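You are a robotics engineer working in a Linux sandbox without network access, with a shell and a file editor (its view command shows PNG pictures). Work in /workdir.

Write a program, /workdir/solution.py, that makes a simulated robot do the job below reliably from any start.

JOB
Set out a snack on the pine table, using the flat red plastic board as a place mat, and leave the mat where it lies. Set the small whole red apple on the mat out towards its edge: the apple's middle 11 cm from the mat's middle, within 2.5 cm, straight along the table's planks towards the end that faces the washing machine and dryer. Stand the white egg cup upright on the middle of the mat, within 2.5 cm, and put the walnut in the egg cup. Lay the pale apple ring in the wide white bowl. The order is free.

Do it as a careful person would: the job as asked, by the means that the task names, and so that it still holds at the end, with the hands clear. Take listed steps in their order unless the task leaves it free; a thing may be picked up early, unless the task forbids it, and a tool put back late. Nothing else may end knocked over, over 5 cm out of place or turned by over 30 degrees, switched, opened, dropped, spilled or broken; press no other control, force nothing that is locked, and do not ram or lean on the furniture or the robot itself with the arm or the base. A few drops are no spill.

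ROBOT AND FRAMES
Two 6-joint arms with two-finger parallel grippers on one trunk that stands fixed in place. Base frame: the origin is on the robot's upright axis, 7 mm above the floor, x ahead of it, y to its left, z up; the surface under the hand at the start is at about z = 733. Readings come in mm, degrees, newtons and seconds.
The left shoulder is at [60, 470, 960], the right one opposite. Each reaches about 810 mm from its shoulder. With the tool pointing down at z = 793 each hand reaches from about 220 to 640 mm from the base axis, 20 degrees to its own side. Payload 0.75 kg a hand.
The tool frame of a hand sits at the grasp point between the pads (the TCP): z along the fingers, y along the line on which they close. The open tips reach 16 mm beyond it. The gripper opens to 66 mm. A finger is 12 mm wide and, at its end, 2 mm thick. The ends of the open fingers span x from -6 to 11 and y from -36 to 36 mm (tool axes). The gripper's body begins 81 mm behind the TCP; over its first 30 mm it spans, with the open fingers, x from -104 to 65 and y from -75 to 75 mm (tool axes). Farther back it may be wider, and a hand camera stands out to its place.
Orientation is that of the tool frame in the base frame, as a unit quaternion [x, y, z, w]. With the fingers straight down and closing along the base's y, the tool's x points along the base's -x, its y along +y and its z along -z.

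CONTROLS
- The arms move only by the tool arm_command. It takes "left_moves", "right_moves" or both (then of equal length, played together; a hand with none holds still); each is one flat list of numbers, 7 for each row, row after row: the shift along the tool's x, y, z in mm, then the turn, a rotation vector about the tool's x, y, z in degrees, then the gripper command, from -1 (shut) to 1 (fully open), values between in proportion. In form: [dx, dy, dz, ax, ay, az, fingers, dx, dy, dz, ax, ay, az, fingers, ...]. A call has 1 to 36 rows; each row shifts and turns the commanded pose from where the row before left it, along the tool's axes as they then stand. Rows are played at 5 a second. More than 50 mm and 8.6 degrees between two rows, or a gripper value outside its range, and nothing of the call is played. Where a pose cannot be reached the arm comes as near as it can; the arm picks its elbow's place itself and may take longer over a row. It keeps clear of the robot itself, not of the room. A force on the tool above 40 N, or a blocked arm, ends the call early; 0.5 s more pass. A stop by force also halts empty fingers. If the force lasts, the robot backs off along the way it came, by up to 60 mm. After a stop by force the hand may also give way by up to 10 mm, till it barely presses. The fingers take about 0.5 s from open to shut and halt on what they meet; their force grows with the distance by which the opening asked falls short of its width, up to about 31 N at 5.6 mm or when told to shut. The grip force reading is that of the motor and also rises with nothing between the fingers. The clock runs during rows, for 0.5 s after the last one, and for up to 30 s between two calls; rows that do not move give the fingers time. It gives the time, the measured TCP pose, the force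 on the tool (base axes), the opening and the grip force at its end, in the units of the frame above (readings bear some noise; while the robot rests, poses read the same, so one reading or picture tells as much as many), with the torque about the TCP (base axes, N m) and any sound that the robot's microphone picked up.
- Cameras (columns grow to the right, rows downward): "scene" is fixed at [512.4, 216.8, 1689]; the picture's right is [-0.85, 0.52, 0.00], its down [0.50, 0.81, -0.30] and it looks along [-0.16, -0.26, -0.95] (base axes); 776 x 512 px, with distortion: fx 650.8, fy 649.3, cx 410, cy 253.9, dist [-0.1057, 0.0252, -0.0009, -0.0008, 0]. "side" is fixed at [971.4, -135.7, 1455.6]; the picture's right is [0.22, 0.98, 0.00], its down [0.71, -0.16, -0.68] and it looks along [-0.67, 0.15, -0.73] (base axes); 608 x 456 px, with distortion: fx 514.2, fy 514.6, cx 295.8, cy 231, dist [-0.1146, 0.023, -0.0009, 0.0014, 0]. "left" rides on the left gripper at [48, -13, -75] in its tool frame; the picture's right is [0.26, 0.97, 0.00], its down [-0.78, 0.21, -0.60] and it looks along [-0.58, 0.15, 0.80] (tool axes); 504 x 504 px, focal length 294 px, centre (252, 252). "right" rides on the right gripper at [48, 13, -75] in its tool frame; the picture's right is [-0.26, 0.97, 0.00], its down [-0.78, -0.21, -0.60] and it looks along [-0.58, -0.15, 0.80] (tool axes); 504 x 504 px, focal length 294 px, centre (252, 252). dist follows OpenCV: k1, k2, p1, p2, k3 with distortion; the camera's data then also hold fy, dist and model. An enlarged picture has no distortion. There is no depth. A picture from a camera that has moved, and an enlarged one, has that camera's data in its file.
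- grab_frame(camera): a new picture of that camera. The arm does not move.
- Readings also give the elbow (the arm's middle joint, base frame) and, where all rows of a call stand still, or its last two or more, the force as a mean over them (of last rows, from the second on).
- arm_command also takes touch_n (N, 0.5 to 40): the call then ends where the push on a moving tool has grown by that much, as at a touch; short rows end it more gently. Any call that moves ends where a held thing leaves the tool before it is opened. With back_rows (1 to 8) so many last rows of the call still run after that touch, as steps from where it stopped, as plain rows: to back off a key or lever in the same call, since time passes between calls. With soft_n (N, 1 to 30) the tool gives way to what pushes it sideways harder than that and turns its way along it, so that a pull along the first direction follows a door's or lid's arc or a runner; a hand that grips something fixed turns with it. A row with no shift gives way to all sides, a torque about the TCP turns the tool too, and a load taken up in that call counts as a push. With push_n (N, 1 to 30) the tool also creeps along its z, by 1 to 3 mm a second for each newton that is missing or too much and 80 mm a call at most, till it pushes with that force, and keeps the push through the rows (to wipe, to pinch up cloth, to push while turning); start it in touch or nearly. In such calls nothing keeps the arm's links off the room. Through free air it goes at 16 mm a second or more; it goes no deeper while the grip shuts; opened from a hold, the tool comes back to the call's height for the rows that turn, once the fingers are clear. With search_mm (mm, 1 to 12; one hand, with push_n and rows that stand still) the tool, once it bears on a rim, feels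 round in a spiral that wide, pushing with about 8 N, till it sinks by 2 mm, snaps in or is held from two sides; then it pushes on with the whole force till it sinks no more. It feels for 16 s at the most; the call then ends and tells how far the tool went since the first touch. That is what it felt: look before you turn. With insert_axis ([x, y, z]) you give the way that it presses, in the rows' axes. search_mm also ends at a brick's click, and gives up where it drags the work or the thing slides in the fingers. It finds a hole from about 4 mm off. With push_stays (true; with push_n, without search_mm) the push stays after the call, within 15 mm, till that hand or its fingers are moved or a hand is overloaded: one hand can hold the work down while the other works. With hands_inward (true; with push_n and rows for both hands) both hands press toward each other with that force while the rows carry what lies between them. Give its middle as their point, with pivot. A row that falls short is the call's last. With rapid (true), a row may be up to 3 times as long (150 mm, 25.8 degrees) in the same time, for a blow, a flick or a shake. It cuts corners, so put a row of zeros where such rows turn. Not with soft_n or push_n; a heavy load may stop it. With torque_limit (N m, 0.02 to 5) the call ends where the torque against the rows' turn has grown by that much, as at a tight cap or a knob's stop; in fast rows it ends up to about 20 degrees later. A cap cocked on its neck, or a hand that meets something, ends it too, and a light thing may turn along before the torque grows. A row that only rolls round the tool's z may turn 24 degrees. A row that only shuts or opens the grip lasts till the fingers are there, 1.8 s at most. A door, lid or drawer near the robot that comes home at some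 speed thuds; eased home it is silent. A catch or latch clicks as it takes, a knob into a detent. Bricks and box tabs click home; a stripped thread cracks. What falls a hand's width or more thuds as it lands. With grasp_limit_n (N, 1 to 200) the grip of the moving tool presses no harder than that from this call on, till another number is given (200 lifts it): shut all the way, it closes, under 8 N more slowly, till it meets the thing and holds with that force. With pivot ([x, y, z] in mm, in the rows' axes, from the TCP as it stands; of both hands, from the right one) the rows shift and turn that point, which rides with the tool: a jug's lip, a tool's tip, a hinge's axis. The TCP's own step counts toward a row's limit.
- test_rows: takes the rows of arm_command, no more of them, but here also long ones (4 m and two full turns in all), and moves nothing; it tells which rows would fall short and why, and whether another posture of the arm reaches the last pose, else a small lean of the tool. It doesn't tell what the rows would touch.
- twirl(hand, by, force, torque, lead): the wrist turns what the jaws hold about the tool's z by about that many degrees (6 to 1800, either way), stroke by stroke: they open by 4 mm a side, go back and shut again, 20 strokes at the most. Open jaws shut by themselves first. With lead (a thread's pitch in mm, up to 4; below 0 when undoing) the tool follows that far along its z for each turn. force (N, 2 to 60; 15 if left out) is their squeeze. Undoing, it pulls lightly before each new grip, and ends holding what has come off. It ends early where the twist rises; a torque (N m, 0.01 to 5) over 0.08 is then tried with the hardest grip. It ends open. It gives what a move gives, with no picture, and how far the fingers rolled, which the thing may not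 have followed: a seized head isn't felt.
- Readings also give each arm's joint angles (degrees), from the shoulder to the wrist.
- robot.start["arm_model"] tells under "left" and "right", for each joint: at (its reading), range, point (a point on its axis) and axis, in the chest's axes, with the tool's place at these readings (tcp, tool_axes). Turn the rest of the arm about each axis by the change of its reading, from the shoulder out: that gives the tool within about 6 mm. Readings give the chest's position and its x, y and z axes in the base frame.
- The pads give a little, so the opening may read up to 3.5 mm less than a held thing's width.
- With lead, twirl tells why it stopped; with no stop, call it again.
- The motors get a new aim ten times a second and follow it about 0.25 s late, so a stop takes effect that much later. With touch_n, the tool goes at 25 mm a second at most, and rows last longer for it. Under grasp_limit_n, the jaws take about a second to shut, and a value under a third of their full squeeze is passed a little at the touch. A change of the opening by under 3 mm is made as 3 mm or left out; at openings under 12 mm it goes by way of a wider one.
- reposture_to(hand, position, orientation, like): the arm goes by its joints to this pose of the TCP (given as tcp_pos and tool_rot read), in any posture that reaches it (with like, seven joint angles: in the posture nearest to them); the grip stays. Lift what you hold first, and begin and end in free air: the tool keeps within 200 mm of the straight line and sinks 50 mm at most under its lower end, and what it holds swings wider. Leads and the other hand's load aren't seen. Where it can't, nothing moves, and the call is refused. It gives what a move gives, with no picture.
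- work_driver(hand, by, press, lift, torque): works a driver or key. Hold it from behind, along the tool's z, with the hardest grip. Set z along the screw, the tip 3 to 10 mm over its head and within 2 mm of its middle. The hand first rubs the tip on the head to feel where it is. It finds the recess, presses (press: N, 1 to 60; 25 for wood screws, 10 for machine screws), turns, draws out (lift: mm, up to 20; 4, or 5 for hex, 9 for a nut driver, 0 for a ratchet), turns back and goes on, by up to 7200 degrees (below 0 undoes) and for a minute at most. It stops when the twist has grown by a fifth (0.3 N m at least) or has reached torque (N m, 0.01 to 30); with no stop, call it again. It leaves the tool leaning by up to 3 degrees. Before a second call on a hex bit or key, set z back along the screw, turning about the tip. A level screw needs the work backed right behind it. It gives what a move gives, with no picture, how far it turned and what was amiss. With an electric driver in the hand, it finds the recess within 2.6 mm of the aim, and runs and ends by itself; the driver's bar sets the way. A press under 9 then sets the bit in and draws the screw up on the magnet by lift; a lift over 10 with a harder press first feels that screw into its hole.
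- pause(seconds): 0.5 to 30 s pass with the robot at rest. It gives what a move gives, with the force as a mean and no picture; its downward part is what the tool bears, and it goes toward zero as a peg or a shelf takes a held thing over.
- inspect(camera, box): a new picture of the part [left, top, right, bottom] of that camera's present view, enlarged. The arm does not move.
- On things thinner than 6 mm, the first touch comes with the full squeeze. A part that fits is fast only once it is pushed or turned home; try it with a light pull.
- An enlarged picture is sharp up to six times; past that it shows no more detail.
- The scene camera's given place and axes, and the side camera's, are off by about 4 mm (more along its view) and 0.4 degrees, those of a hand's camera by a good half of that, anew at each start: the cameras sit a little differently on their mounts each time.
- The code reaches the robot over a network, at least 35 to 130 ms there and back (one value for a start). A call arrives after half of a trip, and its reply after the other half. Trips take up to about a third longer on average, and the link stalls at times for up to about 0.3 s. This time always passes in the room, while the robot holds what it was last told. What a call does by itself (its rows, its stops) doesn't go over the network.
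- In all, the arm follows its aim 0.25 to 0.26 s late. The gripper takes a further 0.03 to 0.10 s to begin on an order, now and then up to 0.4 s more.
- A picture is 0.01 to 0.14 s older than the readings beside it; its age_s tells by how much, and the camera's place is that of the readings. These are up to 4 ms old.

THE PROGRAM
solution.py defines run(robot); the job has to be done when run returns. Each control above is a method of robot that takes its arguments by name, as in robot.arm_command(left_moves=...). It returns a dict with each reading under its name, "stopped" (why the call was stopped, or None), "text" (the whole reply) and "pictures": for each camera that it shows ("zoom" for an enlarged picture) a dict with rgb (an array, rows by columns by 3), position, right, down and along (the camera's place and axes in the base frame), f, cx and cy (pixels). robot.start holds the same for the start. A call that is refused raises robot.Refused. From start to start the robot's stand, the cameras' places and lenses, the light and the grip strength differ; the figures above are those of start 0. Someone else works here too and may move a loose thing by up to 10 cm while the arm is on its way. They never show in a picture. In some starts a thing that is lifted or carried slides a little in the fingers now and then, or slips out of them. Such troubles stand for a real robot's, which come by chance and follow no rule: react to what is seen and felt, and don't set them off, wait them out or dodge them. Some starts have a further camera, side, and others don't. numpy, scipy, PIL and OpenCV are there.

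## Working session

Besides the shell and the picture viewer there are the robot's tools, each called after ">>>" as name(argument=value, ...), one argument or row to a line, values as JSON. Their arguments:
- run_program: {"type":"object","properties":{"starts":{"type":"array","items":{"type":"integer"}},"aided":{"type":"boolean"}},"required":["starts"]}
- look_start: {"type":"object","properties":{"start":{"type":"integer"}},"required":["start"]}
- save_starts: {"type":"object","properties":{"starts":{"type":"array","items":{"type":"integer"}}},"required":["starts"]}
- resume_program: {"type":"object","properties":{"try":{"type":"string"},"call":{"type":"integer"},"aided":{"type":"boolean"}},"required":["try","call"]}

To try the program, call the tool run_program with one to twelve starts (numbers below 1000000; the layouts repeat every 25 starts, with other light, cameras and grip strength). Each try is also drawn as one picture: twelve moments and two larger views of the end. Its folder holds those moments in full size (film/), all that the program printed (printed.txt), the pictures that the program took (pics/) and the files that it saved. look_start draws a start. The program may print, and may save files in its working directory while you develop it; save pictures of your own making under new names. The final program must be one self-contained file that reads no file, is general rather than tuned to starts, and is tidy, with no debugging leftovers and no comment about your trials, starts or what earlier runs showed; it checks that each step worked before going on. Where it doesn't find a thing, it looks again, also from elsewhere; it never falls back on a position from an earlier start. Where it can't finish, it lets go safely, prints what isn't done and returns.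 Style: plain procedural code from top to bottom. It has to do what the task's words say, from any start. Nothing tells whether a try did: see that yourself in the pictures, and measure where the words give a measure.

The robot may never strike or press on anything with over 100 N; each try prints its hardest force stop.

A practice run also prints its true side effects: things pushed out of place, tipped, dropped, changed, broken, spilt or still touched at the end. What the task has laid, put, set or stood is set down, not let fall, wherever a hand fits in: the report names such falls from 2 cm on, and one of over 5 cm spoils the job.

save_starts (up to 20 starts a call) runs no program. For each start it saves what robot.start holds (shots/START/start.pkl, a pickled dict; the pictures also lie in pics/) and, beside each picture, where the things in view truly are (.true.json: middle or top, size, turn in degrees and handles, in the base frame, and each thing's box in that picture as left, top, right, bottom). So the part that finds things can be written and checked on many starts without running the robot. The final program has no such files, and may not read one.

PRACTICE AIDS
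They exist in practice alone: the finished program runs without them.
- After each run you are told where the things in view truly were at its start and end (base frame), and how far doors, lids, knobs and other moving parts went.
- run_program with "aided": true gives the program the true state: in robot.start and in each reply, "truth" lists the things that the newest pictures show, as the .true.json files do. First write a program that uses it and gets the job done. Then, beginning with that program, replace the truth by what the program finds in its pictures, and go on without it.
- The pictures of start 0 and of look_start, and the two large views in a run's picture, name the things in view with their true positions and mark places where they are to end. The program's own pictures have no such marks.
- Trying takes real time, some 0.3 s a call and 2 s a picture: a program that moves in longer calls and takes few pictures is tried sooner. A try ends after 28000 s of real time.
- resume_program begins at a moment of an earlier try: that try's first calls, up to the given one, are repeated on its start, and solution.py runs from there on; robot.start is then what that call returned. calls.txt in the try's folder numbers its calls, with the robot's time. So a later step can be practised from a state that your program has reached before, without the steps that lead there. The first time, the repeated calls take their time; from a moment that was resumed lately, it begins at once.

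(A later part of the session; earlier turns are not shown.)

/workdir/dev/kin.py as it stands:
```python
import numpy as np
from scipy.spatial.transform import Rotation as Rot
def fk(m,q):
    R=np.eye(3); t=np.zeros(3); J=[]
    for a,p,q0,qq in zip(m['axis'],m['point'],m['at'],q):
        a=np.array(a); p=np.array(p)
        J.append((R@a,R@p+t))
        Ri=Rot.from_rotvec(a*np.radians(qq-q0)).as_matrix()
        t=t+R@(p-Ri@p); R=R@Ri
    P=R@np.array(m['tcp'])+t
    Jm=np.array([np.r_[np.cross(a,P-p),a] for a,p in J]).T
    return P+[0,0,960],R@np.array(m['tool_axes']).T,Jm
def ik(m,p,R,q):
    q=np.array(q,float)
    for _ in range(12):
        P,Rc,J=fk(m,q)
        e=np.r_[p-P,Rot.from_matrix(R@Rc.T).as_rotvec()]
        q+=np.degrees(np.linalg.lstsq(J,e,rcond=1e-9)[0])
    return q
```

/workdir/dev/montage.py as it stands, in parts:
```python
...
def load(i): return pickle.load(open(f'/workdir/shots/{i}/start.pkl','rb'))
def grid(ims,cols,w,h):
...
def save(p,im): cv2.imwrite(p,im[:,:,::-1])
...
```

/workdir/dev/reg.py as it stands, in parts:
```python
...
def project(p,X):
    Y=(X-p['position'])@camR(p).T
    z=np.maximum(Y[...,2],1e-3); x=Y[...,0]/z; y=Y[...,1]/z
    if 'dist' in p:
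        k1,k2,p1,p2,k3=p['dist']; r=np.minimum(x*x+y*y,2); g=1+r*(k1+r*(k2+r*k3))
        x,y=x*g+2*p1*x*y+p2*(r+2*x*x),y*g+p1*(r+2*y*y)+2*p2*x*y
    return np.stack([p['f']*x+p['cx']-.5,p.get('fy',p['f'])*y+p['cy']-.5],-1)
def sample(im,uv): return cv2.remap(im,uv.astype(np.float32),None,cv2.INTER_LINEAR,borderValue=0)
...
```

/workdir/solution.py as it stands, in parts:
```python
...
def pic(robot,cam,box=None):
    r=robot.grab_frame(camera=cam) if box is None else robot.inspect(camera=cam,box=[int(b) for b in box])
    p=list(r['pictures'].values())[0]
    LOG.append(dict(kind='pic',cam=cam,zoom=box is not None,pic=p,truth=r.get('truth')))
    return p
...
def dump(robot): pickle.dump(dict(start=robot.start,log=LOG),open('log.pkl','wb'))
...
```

View /workdir/dev/v2.png

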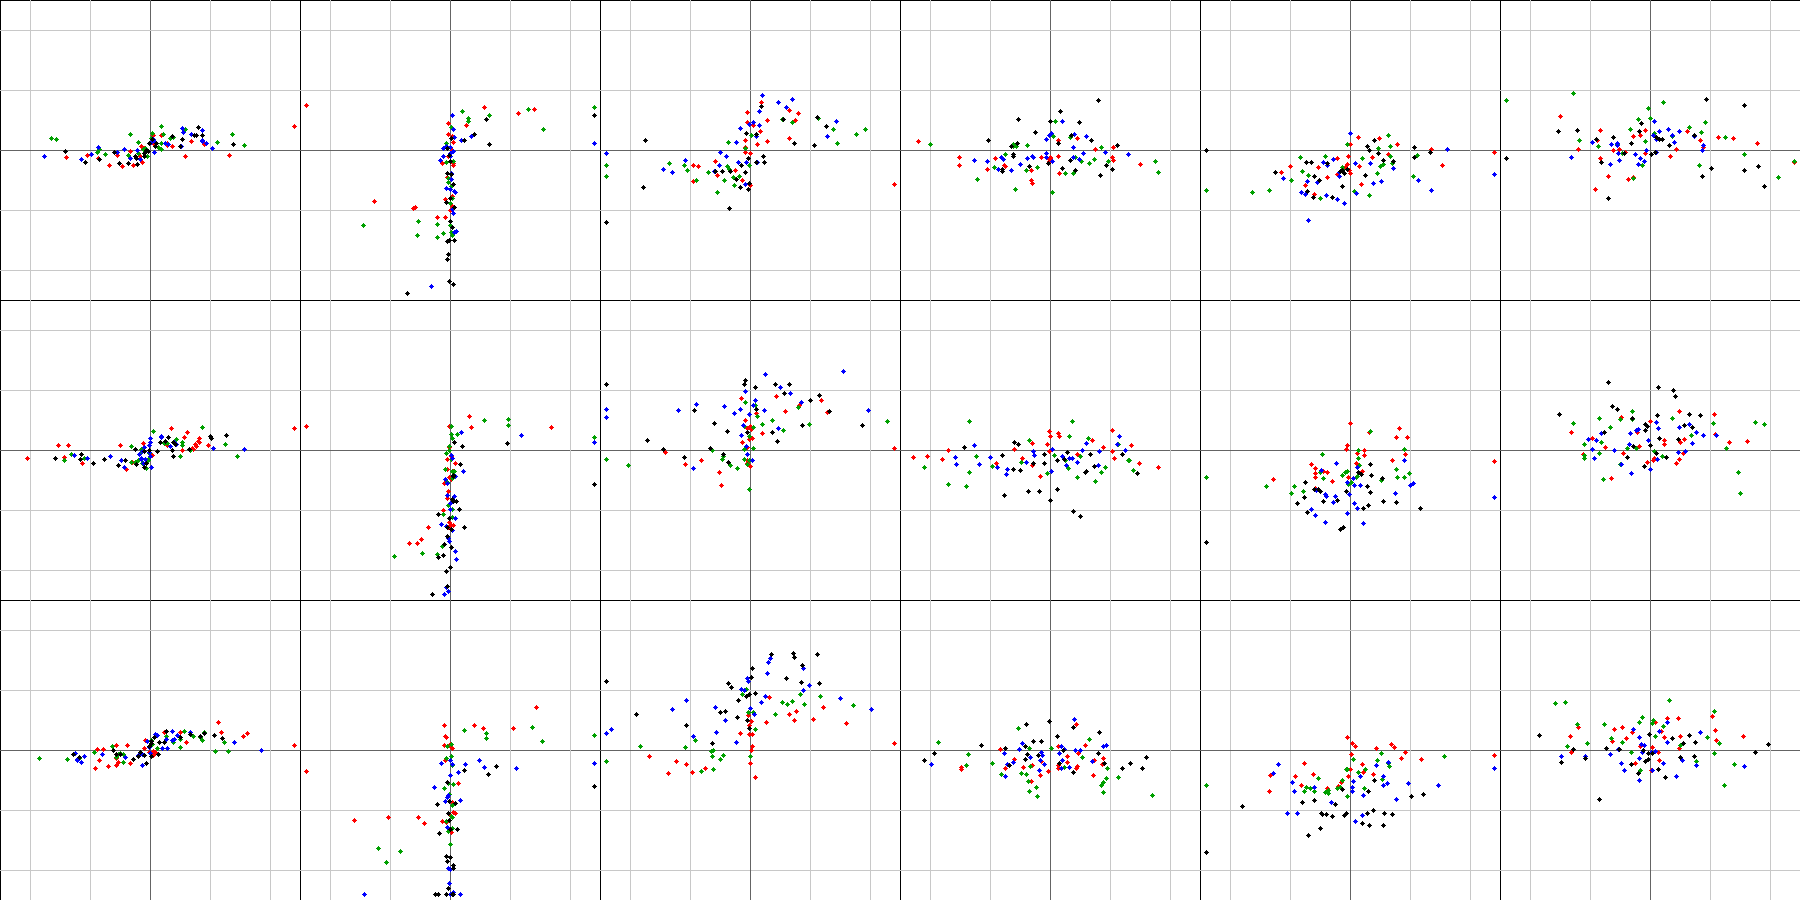

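View /workdir/dev/v.png

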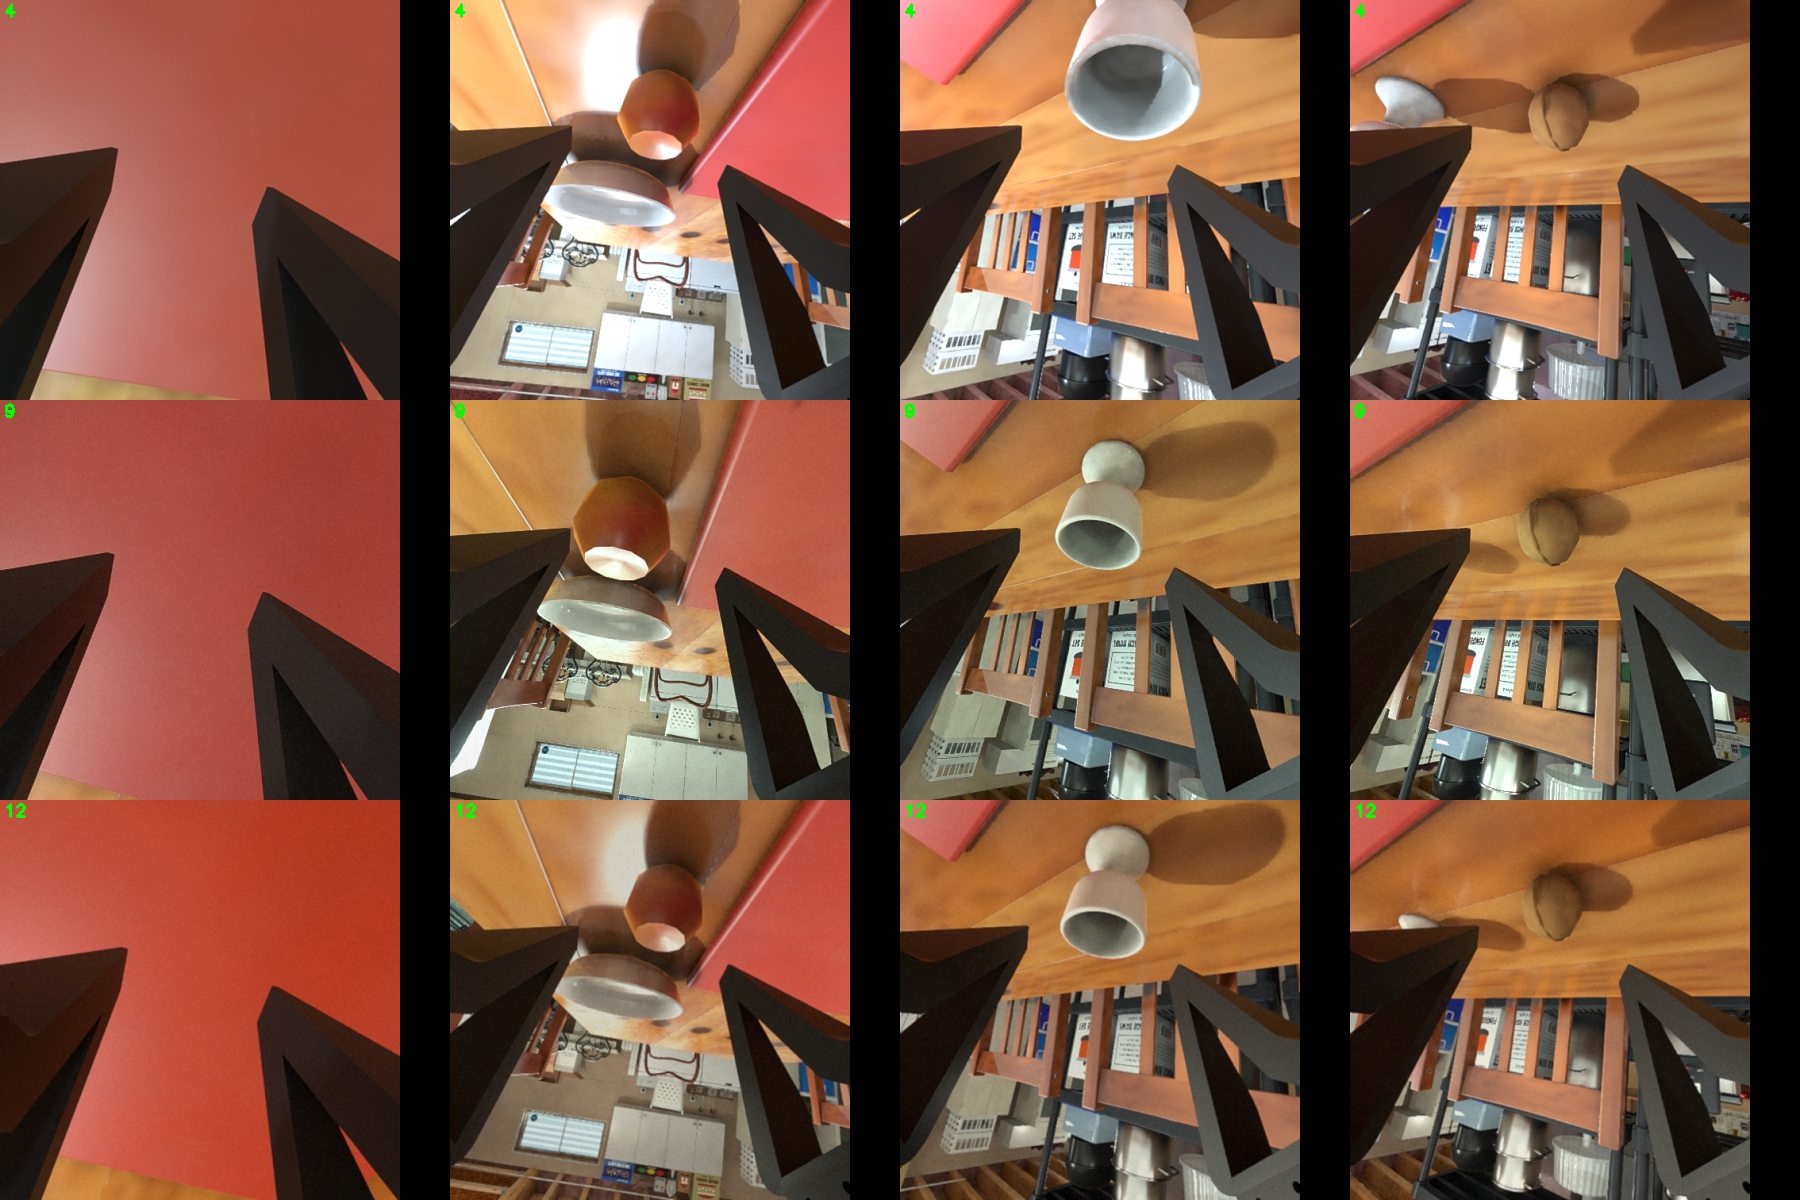

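```bash
cd /workdir; cat > dev/fingers.py <<'E'
import sys; sys.path.insert(0,'dev')
from reg import *
from montage import load
from scipy.optimize import least_squares
from scipy.ndimage import map_coordinates
np.set_printoptions(precision=2,suppress=True,linewidth=200)
def toolcam(p,tcp,quat):
    R=Rot.from_quat(quat).as_matrix(); q=dict(p); q['position']=R.T@(p['position']-tcp)
    for k in('right','down','along'): q[k]=R.T@p[k]
    return q
V=[]
for i in range(15):
    s=load(i)
    for h in('left','right'):
        if h=='right' and s['right_tcp_pos'][1]>-50: continue
        V.append(((i,h),toolcam(s['pictures'][h],s[h+'_tcp_pos'],s[h+'_tool_rot']),66.))
for i in (4,9,12):
    D=pickle.load(open(f'runs/004_start{i}/log.pkl','rb'))
    for e in D['log'][:9]:
        if e['kind']=='move': r=e['r']
        elif not e['zoom'] and r['left_gripper_width']>5: V.append(((i,'left'),toolcam(e['pic'],r['left_tcp_pos'],r['left_tool_rot']),r['left_gripper_width']))
keys=sorted({v[0] for v in V})
def segs(g,w):
    x1,x2,t,a,b,c,d,e=g; S=[]
    for s in(-1,1):
        y=w/2+d
        for A,B,lo,hi in(([x2+a,s*(y+t+b),-9],[x2,s*(y+t),16],0,.95),([x2,s*y,16],[x1,s*y,16],.2,.8),([x1,s*y,16],[x1-c,s*(y+e),-9],.05,1)):
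            S.append((np.array(A),np.array(B),lo,hi,s))
    return S
g=np.array([-1,6,1.5,10,9,10,0,0.]); off={k:np.zeros(3) for k in keys}
def pts(p,g,w,o):
    U=[];N=[]
    for A,B,lo,hi,s in segs(g,w):
        a,b=project(p,np.array([A,B])-o); t=(b-a)/np.linalg.norm(b-a); n=np.array([t[1],-t[0]])*-s
        for f in np.linspace(lo,hi,10): U.append(a+f*(b-a)); N.append(n)
    return np.array(U),np.array(N)
for rng in (16,8,4,3):
    M=[]
    for k,p,w in V:
        L=cv2.GaussianBlur(np.sqrt(p['rgb'][...,0].astype(np.float32)),(0,0),1)
        U,N=pts(p,g,w,off[k]); t=np.arange(-rng,rng,.25)
        Q=U[:,None]+t[None,:,None]*N[:,None]; pr=map_coordinates(L,[Q[...,1],Q[...,0]],order=3)
        d=np.gradient(pr,axis=1); M.append(U+t[d.argmax(1)][:,None]*N)
    def res(x):
        o=dict(zip(keys,x[8:].reshape(-1,3))); R=[]
        for (k,p,w),m in zip(V,M):
            U,N=pts(p,x[:8],w,o[k]); R.append(((m-U)*N).sum(1))
        return np.concatenate(R+[x[8:]*.1])
    f=least_squares(res,np.r_[g,np.concatenate([off[k] for k in keys])],loss='soft_l1',f_scale=.5,max_nfev=15)
    g=f.x[:8]; off=dict(zip(keys,f.x[8:].reshape(-1,3))); print(g,np.median(abs(f.fun)))
for h in('left','right'):
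    O=np.array([off[k] for k in keys if k[1]==h]); print(h,O.mean(0),O.std(0),abs(O).max(0))
ims=[]
for k,p,w in V[:3]+V[-1:]:
    im=cv2.resize(p['rgb'][110:330,40:460],None,fx=2,fy=2)
    for u in pts(p,g,w,off[k])[0]: cv2.circle(im,tuple(((u+.5-[40,110])*2).astype(int)),1,(0,255,0),-1)
    ims.append((k,im))
save('dev/v.png',grid(ims,2,630,330))
E
time python3 dev/fingers.py
```

```text
[-2.36  7.02  2.97  5.68  9.38  9.02  0.17  2.41] 0.24590620645594607
[-2.27  7.18  3.1   5.52  9.43  9.01  0.    2.48] 0.22072545598171422
[-2.26  7.2   3.05  5.39  9.79  9.01  0.    2.49] 0.2403351081835851
[-2.27  7.22  3.    5.3  10.05  9.    0.    2.49] 0.24146138699067932
left [-0.12  0.67  0.7 ] [2.14 1.05 2.16] [4.5  2.41 6.28]
right [0.13 0.5  0.45] [1.61 1.56 1.99] [2.43 3.84 5.04]
real	0m21.654s
user	0m24.076s
sys	0m0.165s
```

View /workdir/dev/v.png

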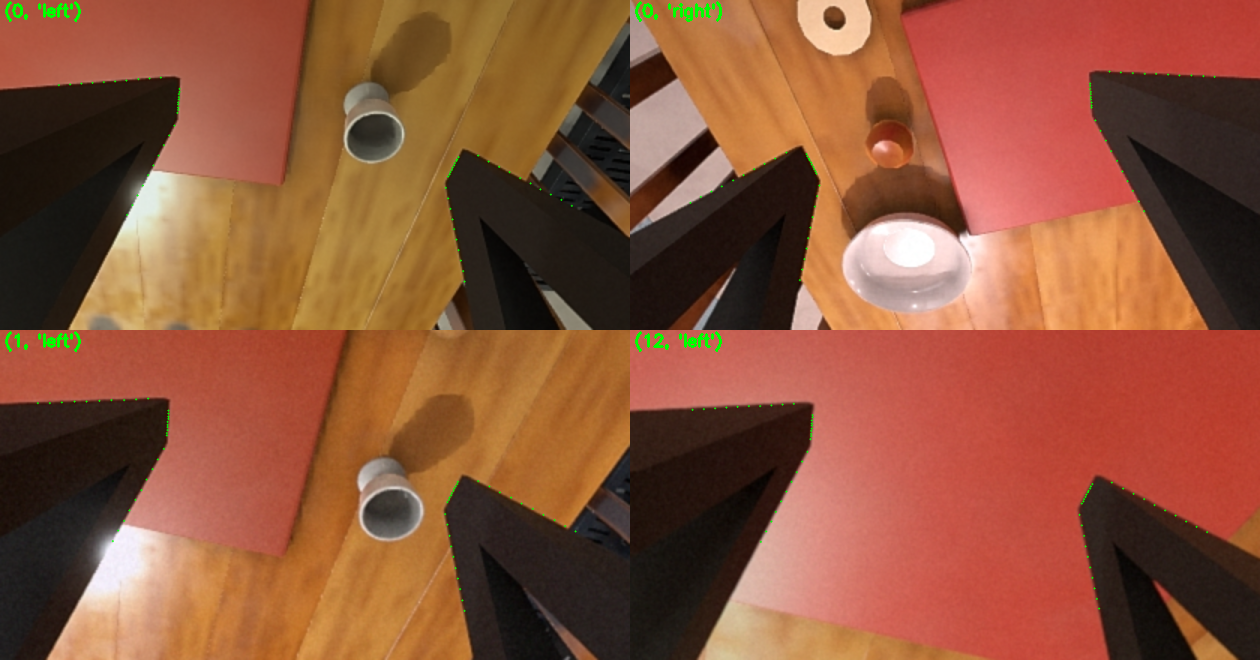

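```bash
cd /workdir; python3 - <<'E'
import sys; sys.path.insert(0,'dev')
from reg import *
from montage import load
s=load(3); ims=[]
for z in (830,960,1010):
    g=np.arange(-300,900,2.5); y=np.arange(-750,750,2.5)
    X=np.zeros((len(g),len(y),3)); X[...,0]=g[:,None]; X[...,1]=y[None]; X[...,2]=z
    a,b=[sample(s['pictures'][c]['rgb'],project(s['pictures'][c],X))[...,0] for c in('scene','side')]
    im=(np.sqrt(np.dstack([a,b,b])/255.)*255).astype(np.uint8)
    for x in range(-200,900,200): cv2.putText(im,str(x),(0,int((x+300)/2.5)),0,.4,(255,255,0)); cv2.line(im,(0,int((x+300)/2.5)),(600,int((x+300)/2.5)),(255,255,0))
    ims.append((z,im))
save('dev/v.png',grid(ims,3,600,480))
E
```

```text
(no output)
```

View /workdir/dev/v.png

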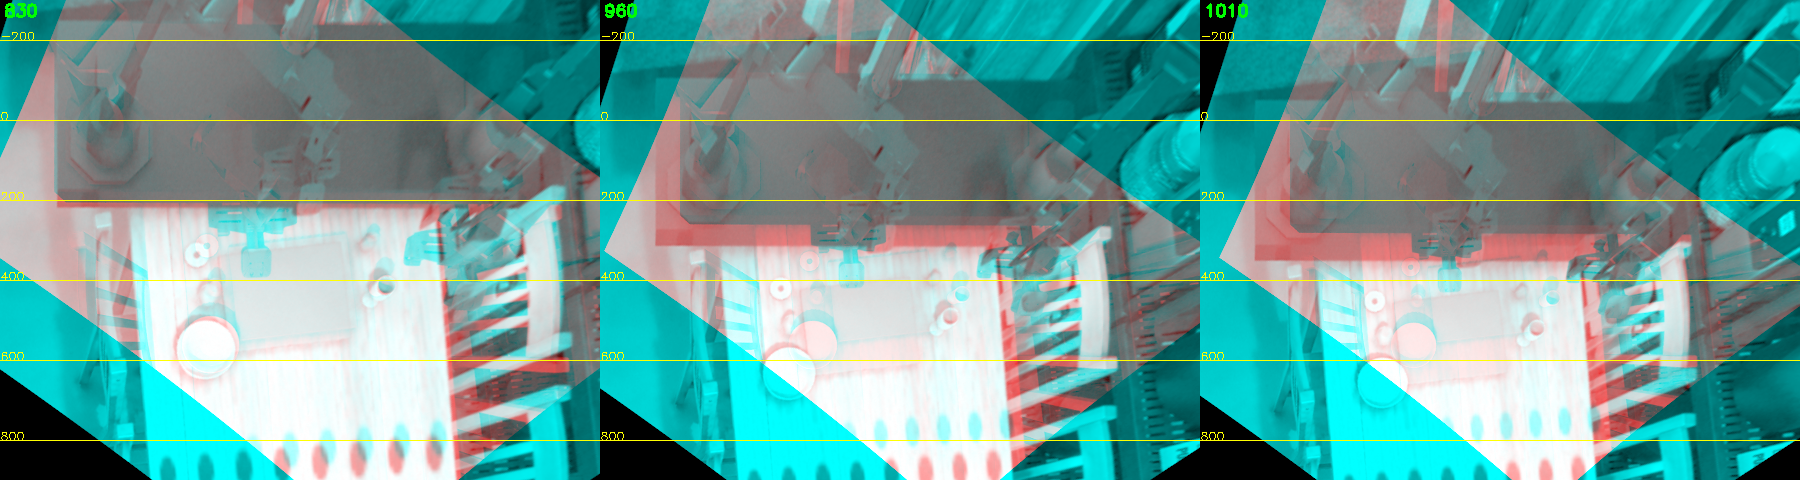

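```bash
cd /workdir; mkdir -p src; cat > src/0_head.py <<'E'
"""Set out a snack: apple and egg cup on the red mat, walnut in the cup, apple ring in the bowl.

The scene camera finds the things. Close to a thing, the hand camera is matched to the scene
camera's view of the table, which gives the hand's true pose, and the thing is measured again.
The table is surveyed after every transfer, and whatever is not in its place is done (again).
Lengths are in mm and angles in degrees.
"""
import cv2
import numpy as np
from scipy.spatial.transform import Rotation

HANDS = ('left', 'right')
EX, EY, EZ = np.eye(3)

# The robot.
OPEN = 66.0                              # widest opening
TIP = np.array([2.5, 0.0, 16.0])         # midway between the fingertips, tool frame
WRIST = 200.0                            # from the wrist to the TCP
REACH = (215.0, 578.0)                   # usable distances of the wrist from the shoulder
DECK_FRONT, DECK_SIDE, DECK_TOP = 197.0, 612.0, 835.0   # the plate that carries the arms
ROUGH_TABLE = 740.0                      # first guess of the table's height, measured later


class Setback(Exception):
    """A step did not work; the table has to be looked at again."""


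E
cat > src/1_geom.py <<'E'
# ---------------------------------------------------------------- geometry and cameras

def unit(v):
    return v / np.linalg.norm(v)


def turn(vector):
    return Rotation.from_rotvec(vector, degrees=True).as_matrix()


def turn_vector(matrix):
    return Rotation.from_matrix(matrix).as_rotvec(degrees=True)


def apart(a, b):
    """Level distance between points."""
    return np.linalg.norm((a - b)[..., :2], axis=-1)


def at_height(point, z):
    return np.array([point[0], point[1], z])


def axes_of(pic):
    return np.array([pic['right'], pic['down'], pic['along']])


def shifted(pic, rotation, pivot, shift):
    """The picture with its camera turned about a pivot and then shifted."""
    right, down, along = axes_of(pic) @ rotation.T
    position = pivot + rotation @ (pic['position'] - pivot) + shift
    return dict(pic, position=position, right=right, down=down, along=along)


def project(pic, points):
    """Pixel (column, row) of each point."""
    local = (points - pic['position']) @ axes_of(pic).T
    depth = np.maximum(local[..., 2], 1.0)
    x, y = local[..., 0] / depth, local[..., 1] / depth
    if pic.get('dist') is not None:
        k1, k2, p1, p2, k3 = pic['dist']
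        r = np.minimum(x * x + y * y, 2.0)
        gain = 1 + r * (k1 + r * (k2 + r * k3))
        x, y = (x * gain + 2 * p1 * x * y + p2 * (r + 2 * x * x),
                y * gain + 2 * p2 * x * y + p1 * (r + 2 * y * y))
    return np.stack([pic['f'] * x + pic['cx'], pic.get('fy', pic['f']) * y + pic['cy']], -1) - 0.5


def along_ray(eye, point, z):
    """Where the line of sight through a point meets the level z."""
    return eye + (point - eye) * (z - eye[2]) / (point[2] - eye[2])


def blur(image, sigma):
    return cv2.GaussianBlur(image.astype(np.float32), (0, 0), sigma)


def shrink(mask, size):
    return cv2.erode(mask.astype(np.uint8), np.ones((size, size), np.uint8)) > 0


def sample(image, pixels):
    """Values of an image at a two-dimensional array of pixels; zero outside it."""
    return cv2.remap(image.astype(np.float32), np.clip(pixels, -9, 9999).astype(np.float32),
                     None, cv2.INTER_LINEAR)


def square(centre, half, step, across=EX, down=EY):
    """A square grid of points in a plane."""
    ticks = step * np.arange(-int(half / step), int(half / step) + 1)
    return centre + ticks[None, :, None] * across + ticks[:, None, None] * down


def rectify(pic, points):
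    """The picture's colours at a grid of points, and which of the points it shows."""
    pixels = project(pic, points)
    middle = len(points) // 2
    stride = np.linalg.norm(pixels[middle, middle] - pixels[middle - 1, middle - 1])
    rgb = sample(blur(pic['rgb'], np.clip(0.3 * stride, 0.3, 4.0)), pixels)
    shown = sample(pic.get('clear', np.ones(pic['rgb'].shape[:2])), pixels) > 0.99
    return rgb, shown


def grab(robot, camera):
    return robot.grab_frame(camera=camera)['pictures'][camera]


def close_up(robot, camera, pic, point, half):
    """An enlarged picture of what lies within `half` of a point."""
    rows, columns = pic['rgb'].shape[:2]
    span = half * pic['f'] / ((point - pic['position']) @ pic['along'])
    middle = np.clip(project(pic, point), 0, [columns, rows])
    box = np.r_[np.maximum(middle - span, 0), np.minimum(middle + span, [columns, rows])]
    return robot.inspect(camera=camera, box=[int(v) for v in box])['pictures']['zoom']


E
cat > src/4_arm.py <<'E'
# ---------------------------------------------------------------- moving an arm

def forward(arm, joints):
    """TCP position, tool axes and Jacobian (per degree) at these joint angles."""
    model = arm['model']
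    axes, shift, lines = np.eye(3), arm['chest'], []
    for axis, point, change in zip(model['axis'], model['point'], joints - model['at']):
        lines.append((axes @ axis, axes @ point + shift))
        step = turn(axis * change)
        shift = shift + axes @ (point - step @ point)
        axes = axes @ step
    tcp = axes @ model['tcp'] + shift
    directions, points = np.array(lines).transpose(1, 0, 2)
    jacobian = np.c_[np.radians(np.cross(directions, tcp - points)), directions].T
    return tcp, axes @ model['tool_axes'].T, jacobian


def inverse(arm, position, axes, joints):
    """Joint angles for a tool pose, found from the given ones."""
    for _ in range(40):
        tcp, now, jacobian = forward(arm, joints)
        error = np.r_[position - tcp, turn_vector(axes @ now.T)]
        if np.abs(error).max() < 0.02:
            break
        step = np.linalg.solve(jacobian.T @ jacobian + 1e-4 * np.eye(7), jacobian.T @ error)
        joints = joints + step * min(1.0, 20 / np.abs(step).max())
    return joints


def new_arm(start, hand):
    model = {key: np.array(value, float) for key, value in start['arm_model'][hand].items()}
    model['tool_axes'] = Rotation.from_matrix(model['tool_axes']).as_matrix()
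    chest = np.array(start['chest position'])
    arm = dict(hand=hand, model=model, chest=chest, shoulder=chest + model['point'][1],
               opening=OPEN, mount=None, twist=np.zeros(3), offset=np.zeros(3), parked=False)
    read(arm, start)
    arm['aim'] = (arm['tcp'], model['tool_axes'].T)
    return arm


def read(arm, reply):
    hand = arm['hand']
    arm['tcp'] = np.array(reply[hand + '_tcp_pos'], float)
    arm['axes'] = Rotation.from_quat(reply[hand + '_tool_rot']).as_matrix()
    arm['joints'] = inverse(arm, arm['tcp'], arm['axes'], np.array(reply[hand + '_joint angles']))
    arm['width'] = reply[hand + '_gripper_width']


def bearing(arm, point):
    """Direction of a point from the arm's shoulder."""
    return np.degrees(np.arctan2(point[1] - arm['shoulder'][1], point[0] - arm['shoulder'][0]))


def tool_axes(yaw, pitch):
    """Fingers pointing down, then raised by `pitch` towards the direction `yaw`."""
    return turn(yaw * EZ) @ np.diag([-1.0, 1.0, -1.0]) @ turn(-pitch * EY)


def play(robot, arm, aims, opening=None, **options):
    """Command a list of poses, one row each."""
    if opening is not None:
        arm['opening'] = float(np.clip(opening, 0, OPEN))
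    for first in range(0, len(aims), 36):
        rows = []
        position, axes = arm['aim']
        for new_position, new_axes in aims[first:first + 36]:
            rows += [*(axes.T @ (new_position - position)), *turn_vector(axes.T @ new_axes),
                     2 * arm['opening'] / OPEN - 1]
            position, axes = new_position, new_axes
        try:
            reply = robot.arm_command(**{arm['hand'] + '_moves': [float(v) for v in rows]},
                                      **options)
        except robot.Refused as refusal:
            raise Setback(f'a move was refused: {refusal}')
        read(arm, reply)
        arm['aim'] = (position, axes)
        if reply['stopped'] or 'out of reach' in reply['text']:
            arm['aim'] = (arm['tcp'], arm['axes'])
            raise Setback(reply['stopped'] or 'a pose was out of reach')


def friction_leads(arm, tcp):
    """How far each joint's aim must lie behind or ahead of it before it starts to move."""
    load = apart(tcp, arm['shoulder']) / 500
    behind = np.array([-0.12, -0.3 - 1.2 * load, 0, -0.25, 0, -0.35, 0])
    ahead = np.array([0.12, 0.9 - 0.6 * load, 0, 0.65, 0, -0.1, 0])
    return behind, ahead


def follow(robot, arm, path, opening=None, **options):
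    """Lead the sticky joints through a list of joint angles."""
    before = arm['joints']
    lead = inverse(arm, *arm['aim'], before) - before
    aims = []
    for joints in path:
        step = joints - before
        behind, ahead = friction_leads(arm, forward(arm, joints)[0])
        needed = np.where(step > 0, ahead, behind)
        lead += (needed - lead) * np.minimum(np.abs(step) / 25, 1)
        lead = np.where((np.abs(step) > 0.01) & ((needed - lead) * step > 0), needed, lead)
        if not aims:
            aims.append(forward(arm, before + lead)[:2])
        aims.append(forward(arm, joints + lead)[:2])
        before = joints
    play(robot, arm, aims + aims[-1:], opening, **options)


def glide(robot, arm, poses, speed=22.0, opening=None, **options):
    """Move in straight lines through poses as the arm reads them; `speed` is in mm a row."""
    position, axes, path = arm['tcp'], arm['axes'], [arm['joints']]
    for goal, goal_axes in poses:
        swing = turn_vector(goal_axes @ axes.T)
        count = int(max(np.linalg.norm(goal - position) / speed, np.linalg.norm(swing) / 4.2)) + 2
        for share in (1 - np.cos(np.linspace(0, np.pi, count + 1)[1:])) / 2:
            point, frame = position + share * (goal - position), turn(share * swing) @ axes
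            wrist = point - WRIST * frame[:, 2] - arm['shoulder']
            point = point - unit(wrist) * max(0.0, np.linalg.norm(wrist) - REACH[1] - 12)
            path.append(inverse(arm, point, frame, path[-1]))
        position, axes = goal, goal_axes
    arm['parked'] = False
    follow(robot, arm, path[1:], opening, **options)


def settle(robot, arm, position, axes, tolerance=1.0):
    """Trim the fingertips onto a pose, mainly with the joints that stick least."""
    weights = np.array([1, 1, 1, 0.5, 0.5, 0.3])
    reluctance = np.diag([0.1, 6.0, 1.0, 0.6, 0.1, 0.03, 0.1])
    for _ in range(7):
        error = np.r_[position + axes @ TIP - arm['tcp'] - arm['axes'] @ TIP,
                      turn_vector(axes @ arm['axes'].T)]
        if np.linalg.norm(error[:3] * [1, 1, 0.8]) < tolerance:
            break
        jacobian = forward(arm, arm['joints'])[2] * weights[:, None]
        if abs(error[2]) < tolerance:
            jacobian[:, 1] = 0
        step = np.linalg.solve(jacobian.T @ jacobian + reluctance, jacobian.T @ (error * weights))
        step[np.abs(step) < 0.04] = 0
        follow(robot, arm, [arm['joints'] + step / 2, arm['joints'] + step])


def park(robot, arm):
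    """Fold the arm over the robot's own deck, out of the scene camera's way."""
    if arm['parked']:
        return
    yaw = -72 * np.sign(arm['shoulder'][1])
    home = at_height(arm['shoulder'] + turn(yaw * EZ) @ (230 * EX), 1020)
    now = bearing(arm, arm['tcp'])
    drawn_in = at_height(arm['shoulder'] + turn(now * EZ) @ (300 * EX), 1020)
    glide(robot, arm, [(drawn_in, tool_axes(now, 0)), (home, tool_axes(yaw, 0))], 28)
    arm['parked'] = True


E
cat > dev/rec.py <<'E'

import pickle as _pk
_LOG=[]
class _Rec:
    def __init__(s,r): s._r=r; s.start=r.start; s.Refused=r.Refused
    def __getattr__(s,n):
        f=getattr(s._r,n)
        def g(**k):
            r=f(**k); _LOG.append((n,k,r)); return r
        return g
_run=run
def run(robot):
    try: _run(_Rec(robot))
    finally: _pk.dump(dict(start=robot.start,log=_LOG),open('log.pkl','wb'))
E
cat src/0_head.py src/1_geom.py src/4_arm.py > solution.py; cat >> solution.py <<'E'
def run(robot):
    arms=[new_arm(robot.start,h) for h in HANDS]
    for a in arms: park(robot,a)
    r=robot.grab_frame(camera='scene'); pic=r['pictures']['scene']
    T={o['name']:np.array(o['centre']) for o in r['truth'] if 'centre' in o}
    for n in ('apple','walnut','egg cup','apple ring','bowl'): close_up(robot,'scene',pic,T[n],110)
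    close_up(robot,'scene',pic,T['plastic board'],260)
    a=arms[0]
    for n,pit in (('walnut',0),('egg cup',25),('plastic board',42)):
        p=T[n]+[0,0,150]; R=tool_axes(bearing(a,p),pit)
        for dz,sp in ((0,22),(-50,8),(-70,4),(-30,8)):
            glide(robot,a,[(p+dz*EZ,R)],sp); e=a['tcp']-p-dz*EZ; k=len(_LOG)
            if dz: settle(robot,a,p+dz*EZ,R)
            open('m.txt','a').write(f"{n} {dz} {e.round(1)} {len(_LOG)-k} {(a['tcp']-p-dz*EZ).round(1)} {turn_vector(R@a['axes'].T).round(1)} r {apart(p,a['shoulder']):.0f} lead {(inverse(a,*a['aim'],a['joints'])-a['joints']).round(2)[[0,1,3,5]]}\n")
E
cat dev/rec.py >> solution.py; df -h . | tail -1
```

```text
/dev/vda        252G  1.8G   80G   3% /
```

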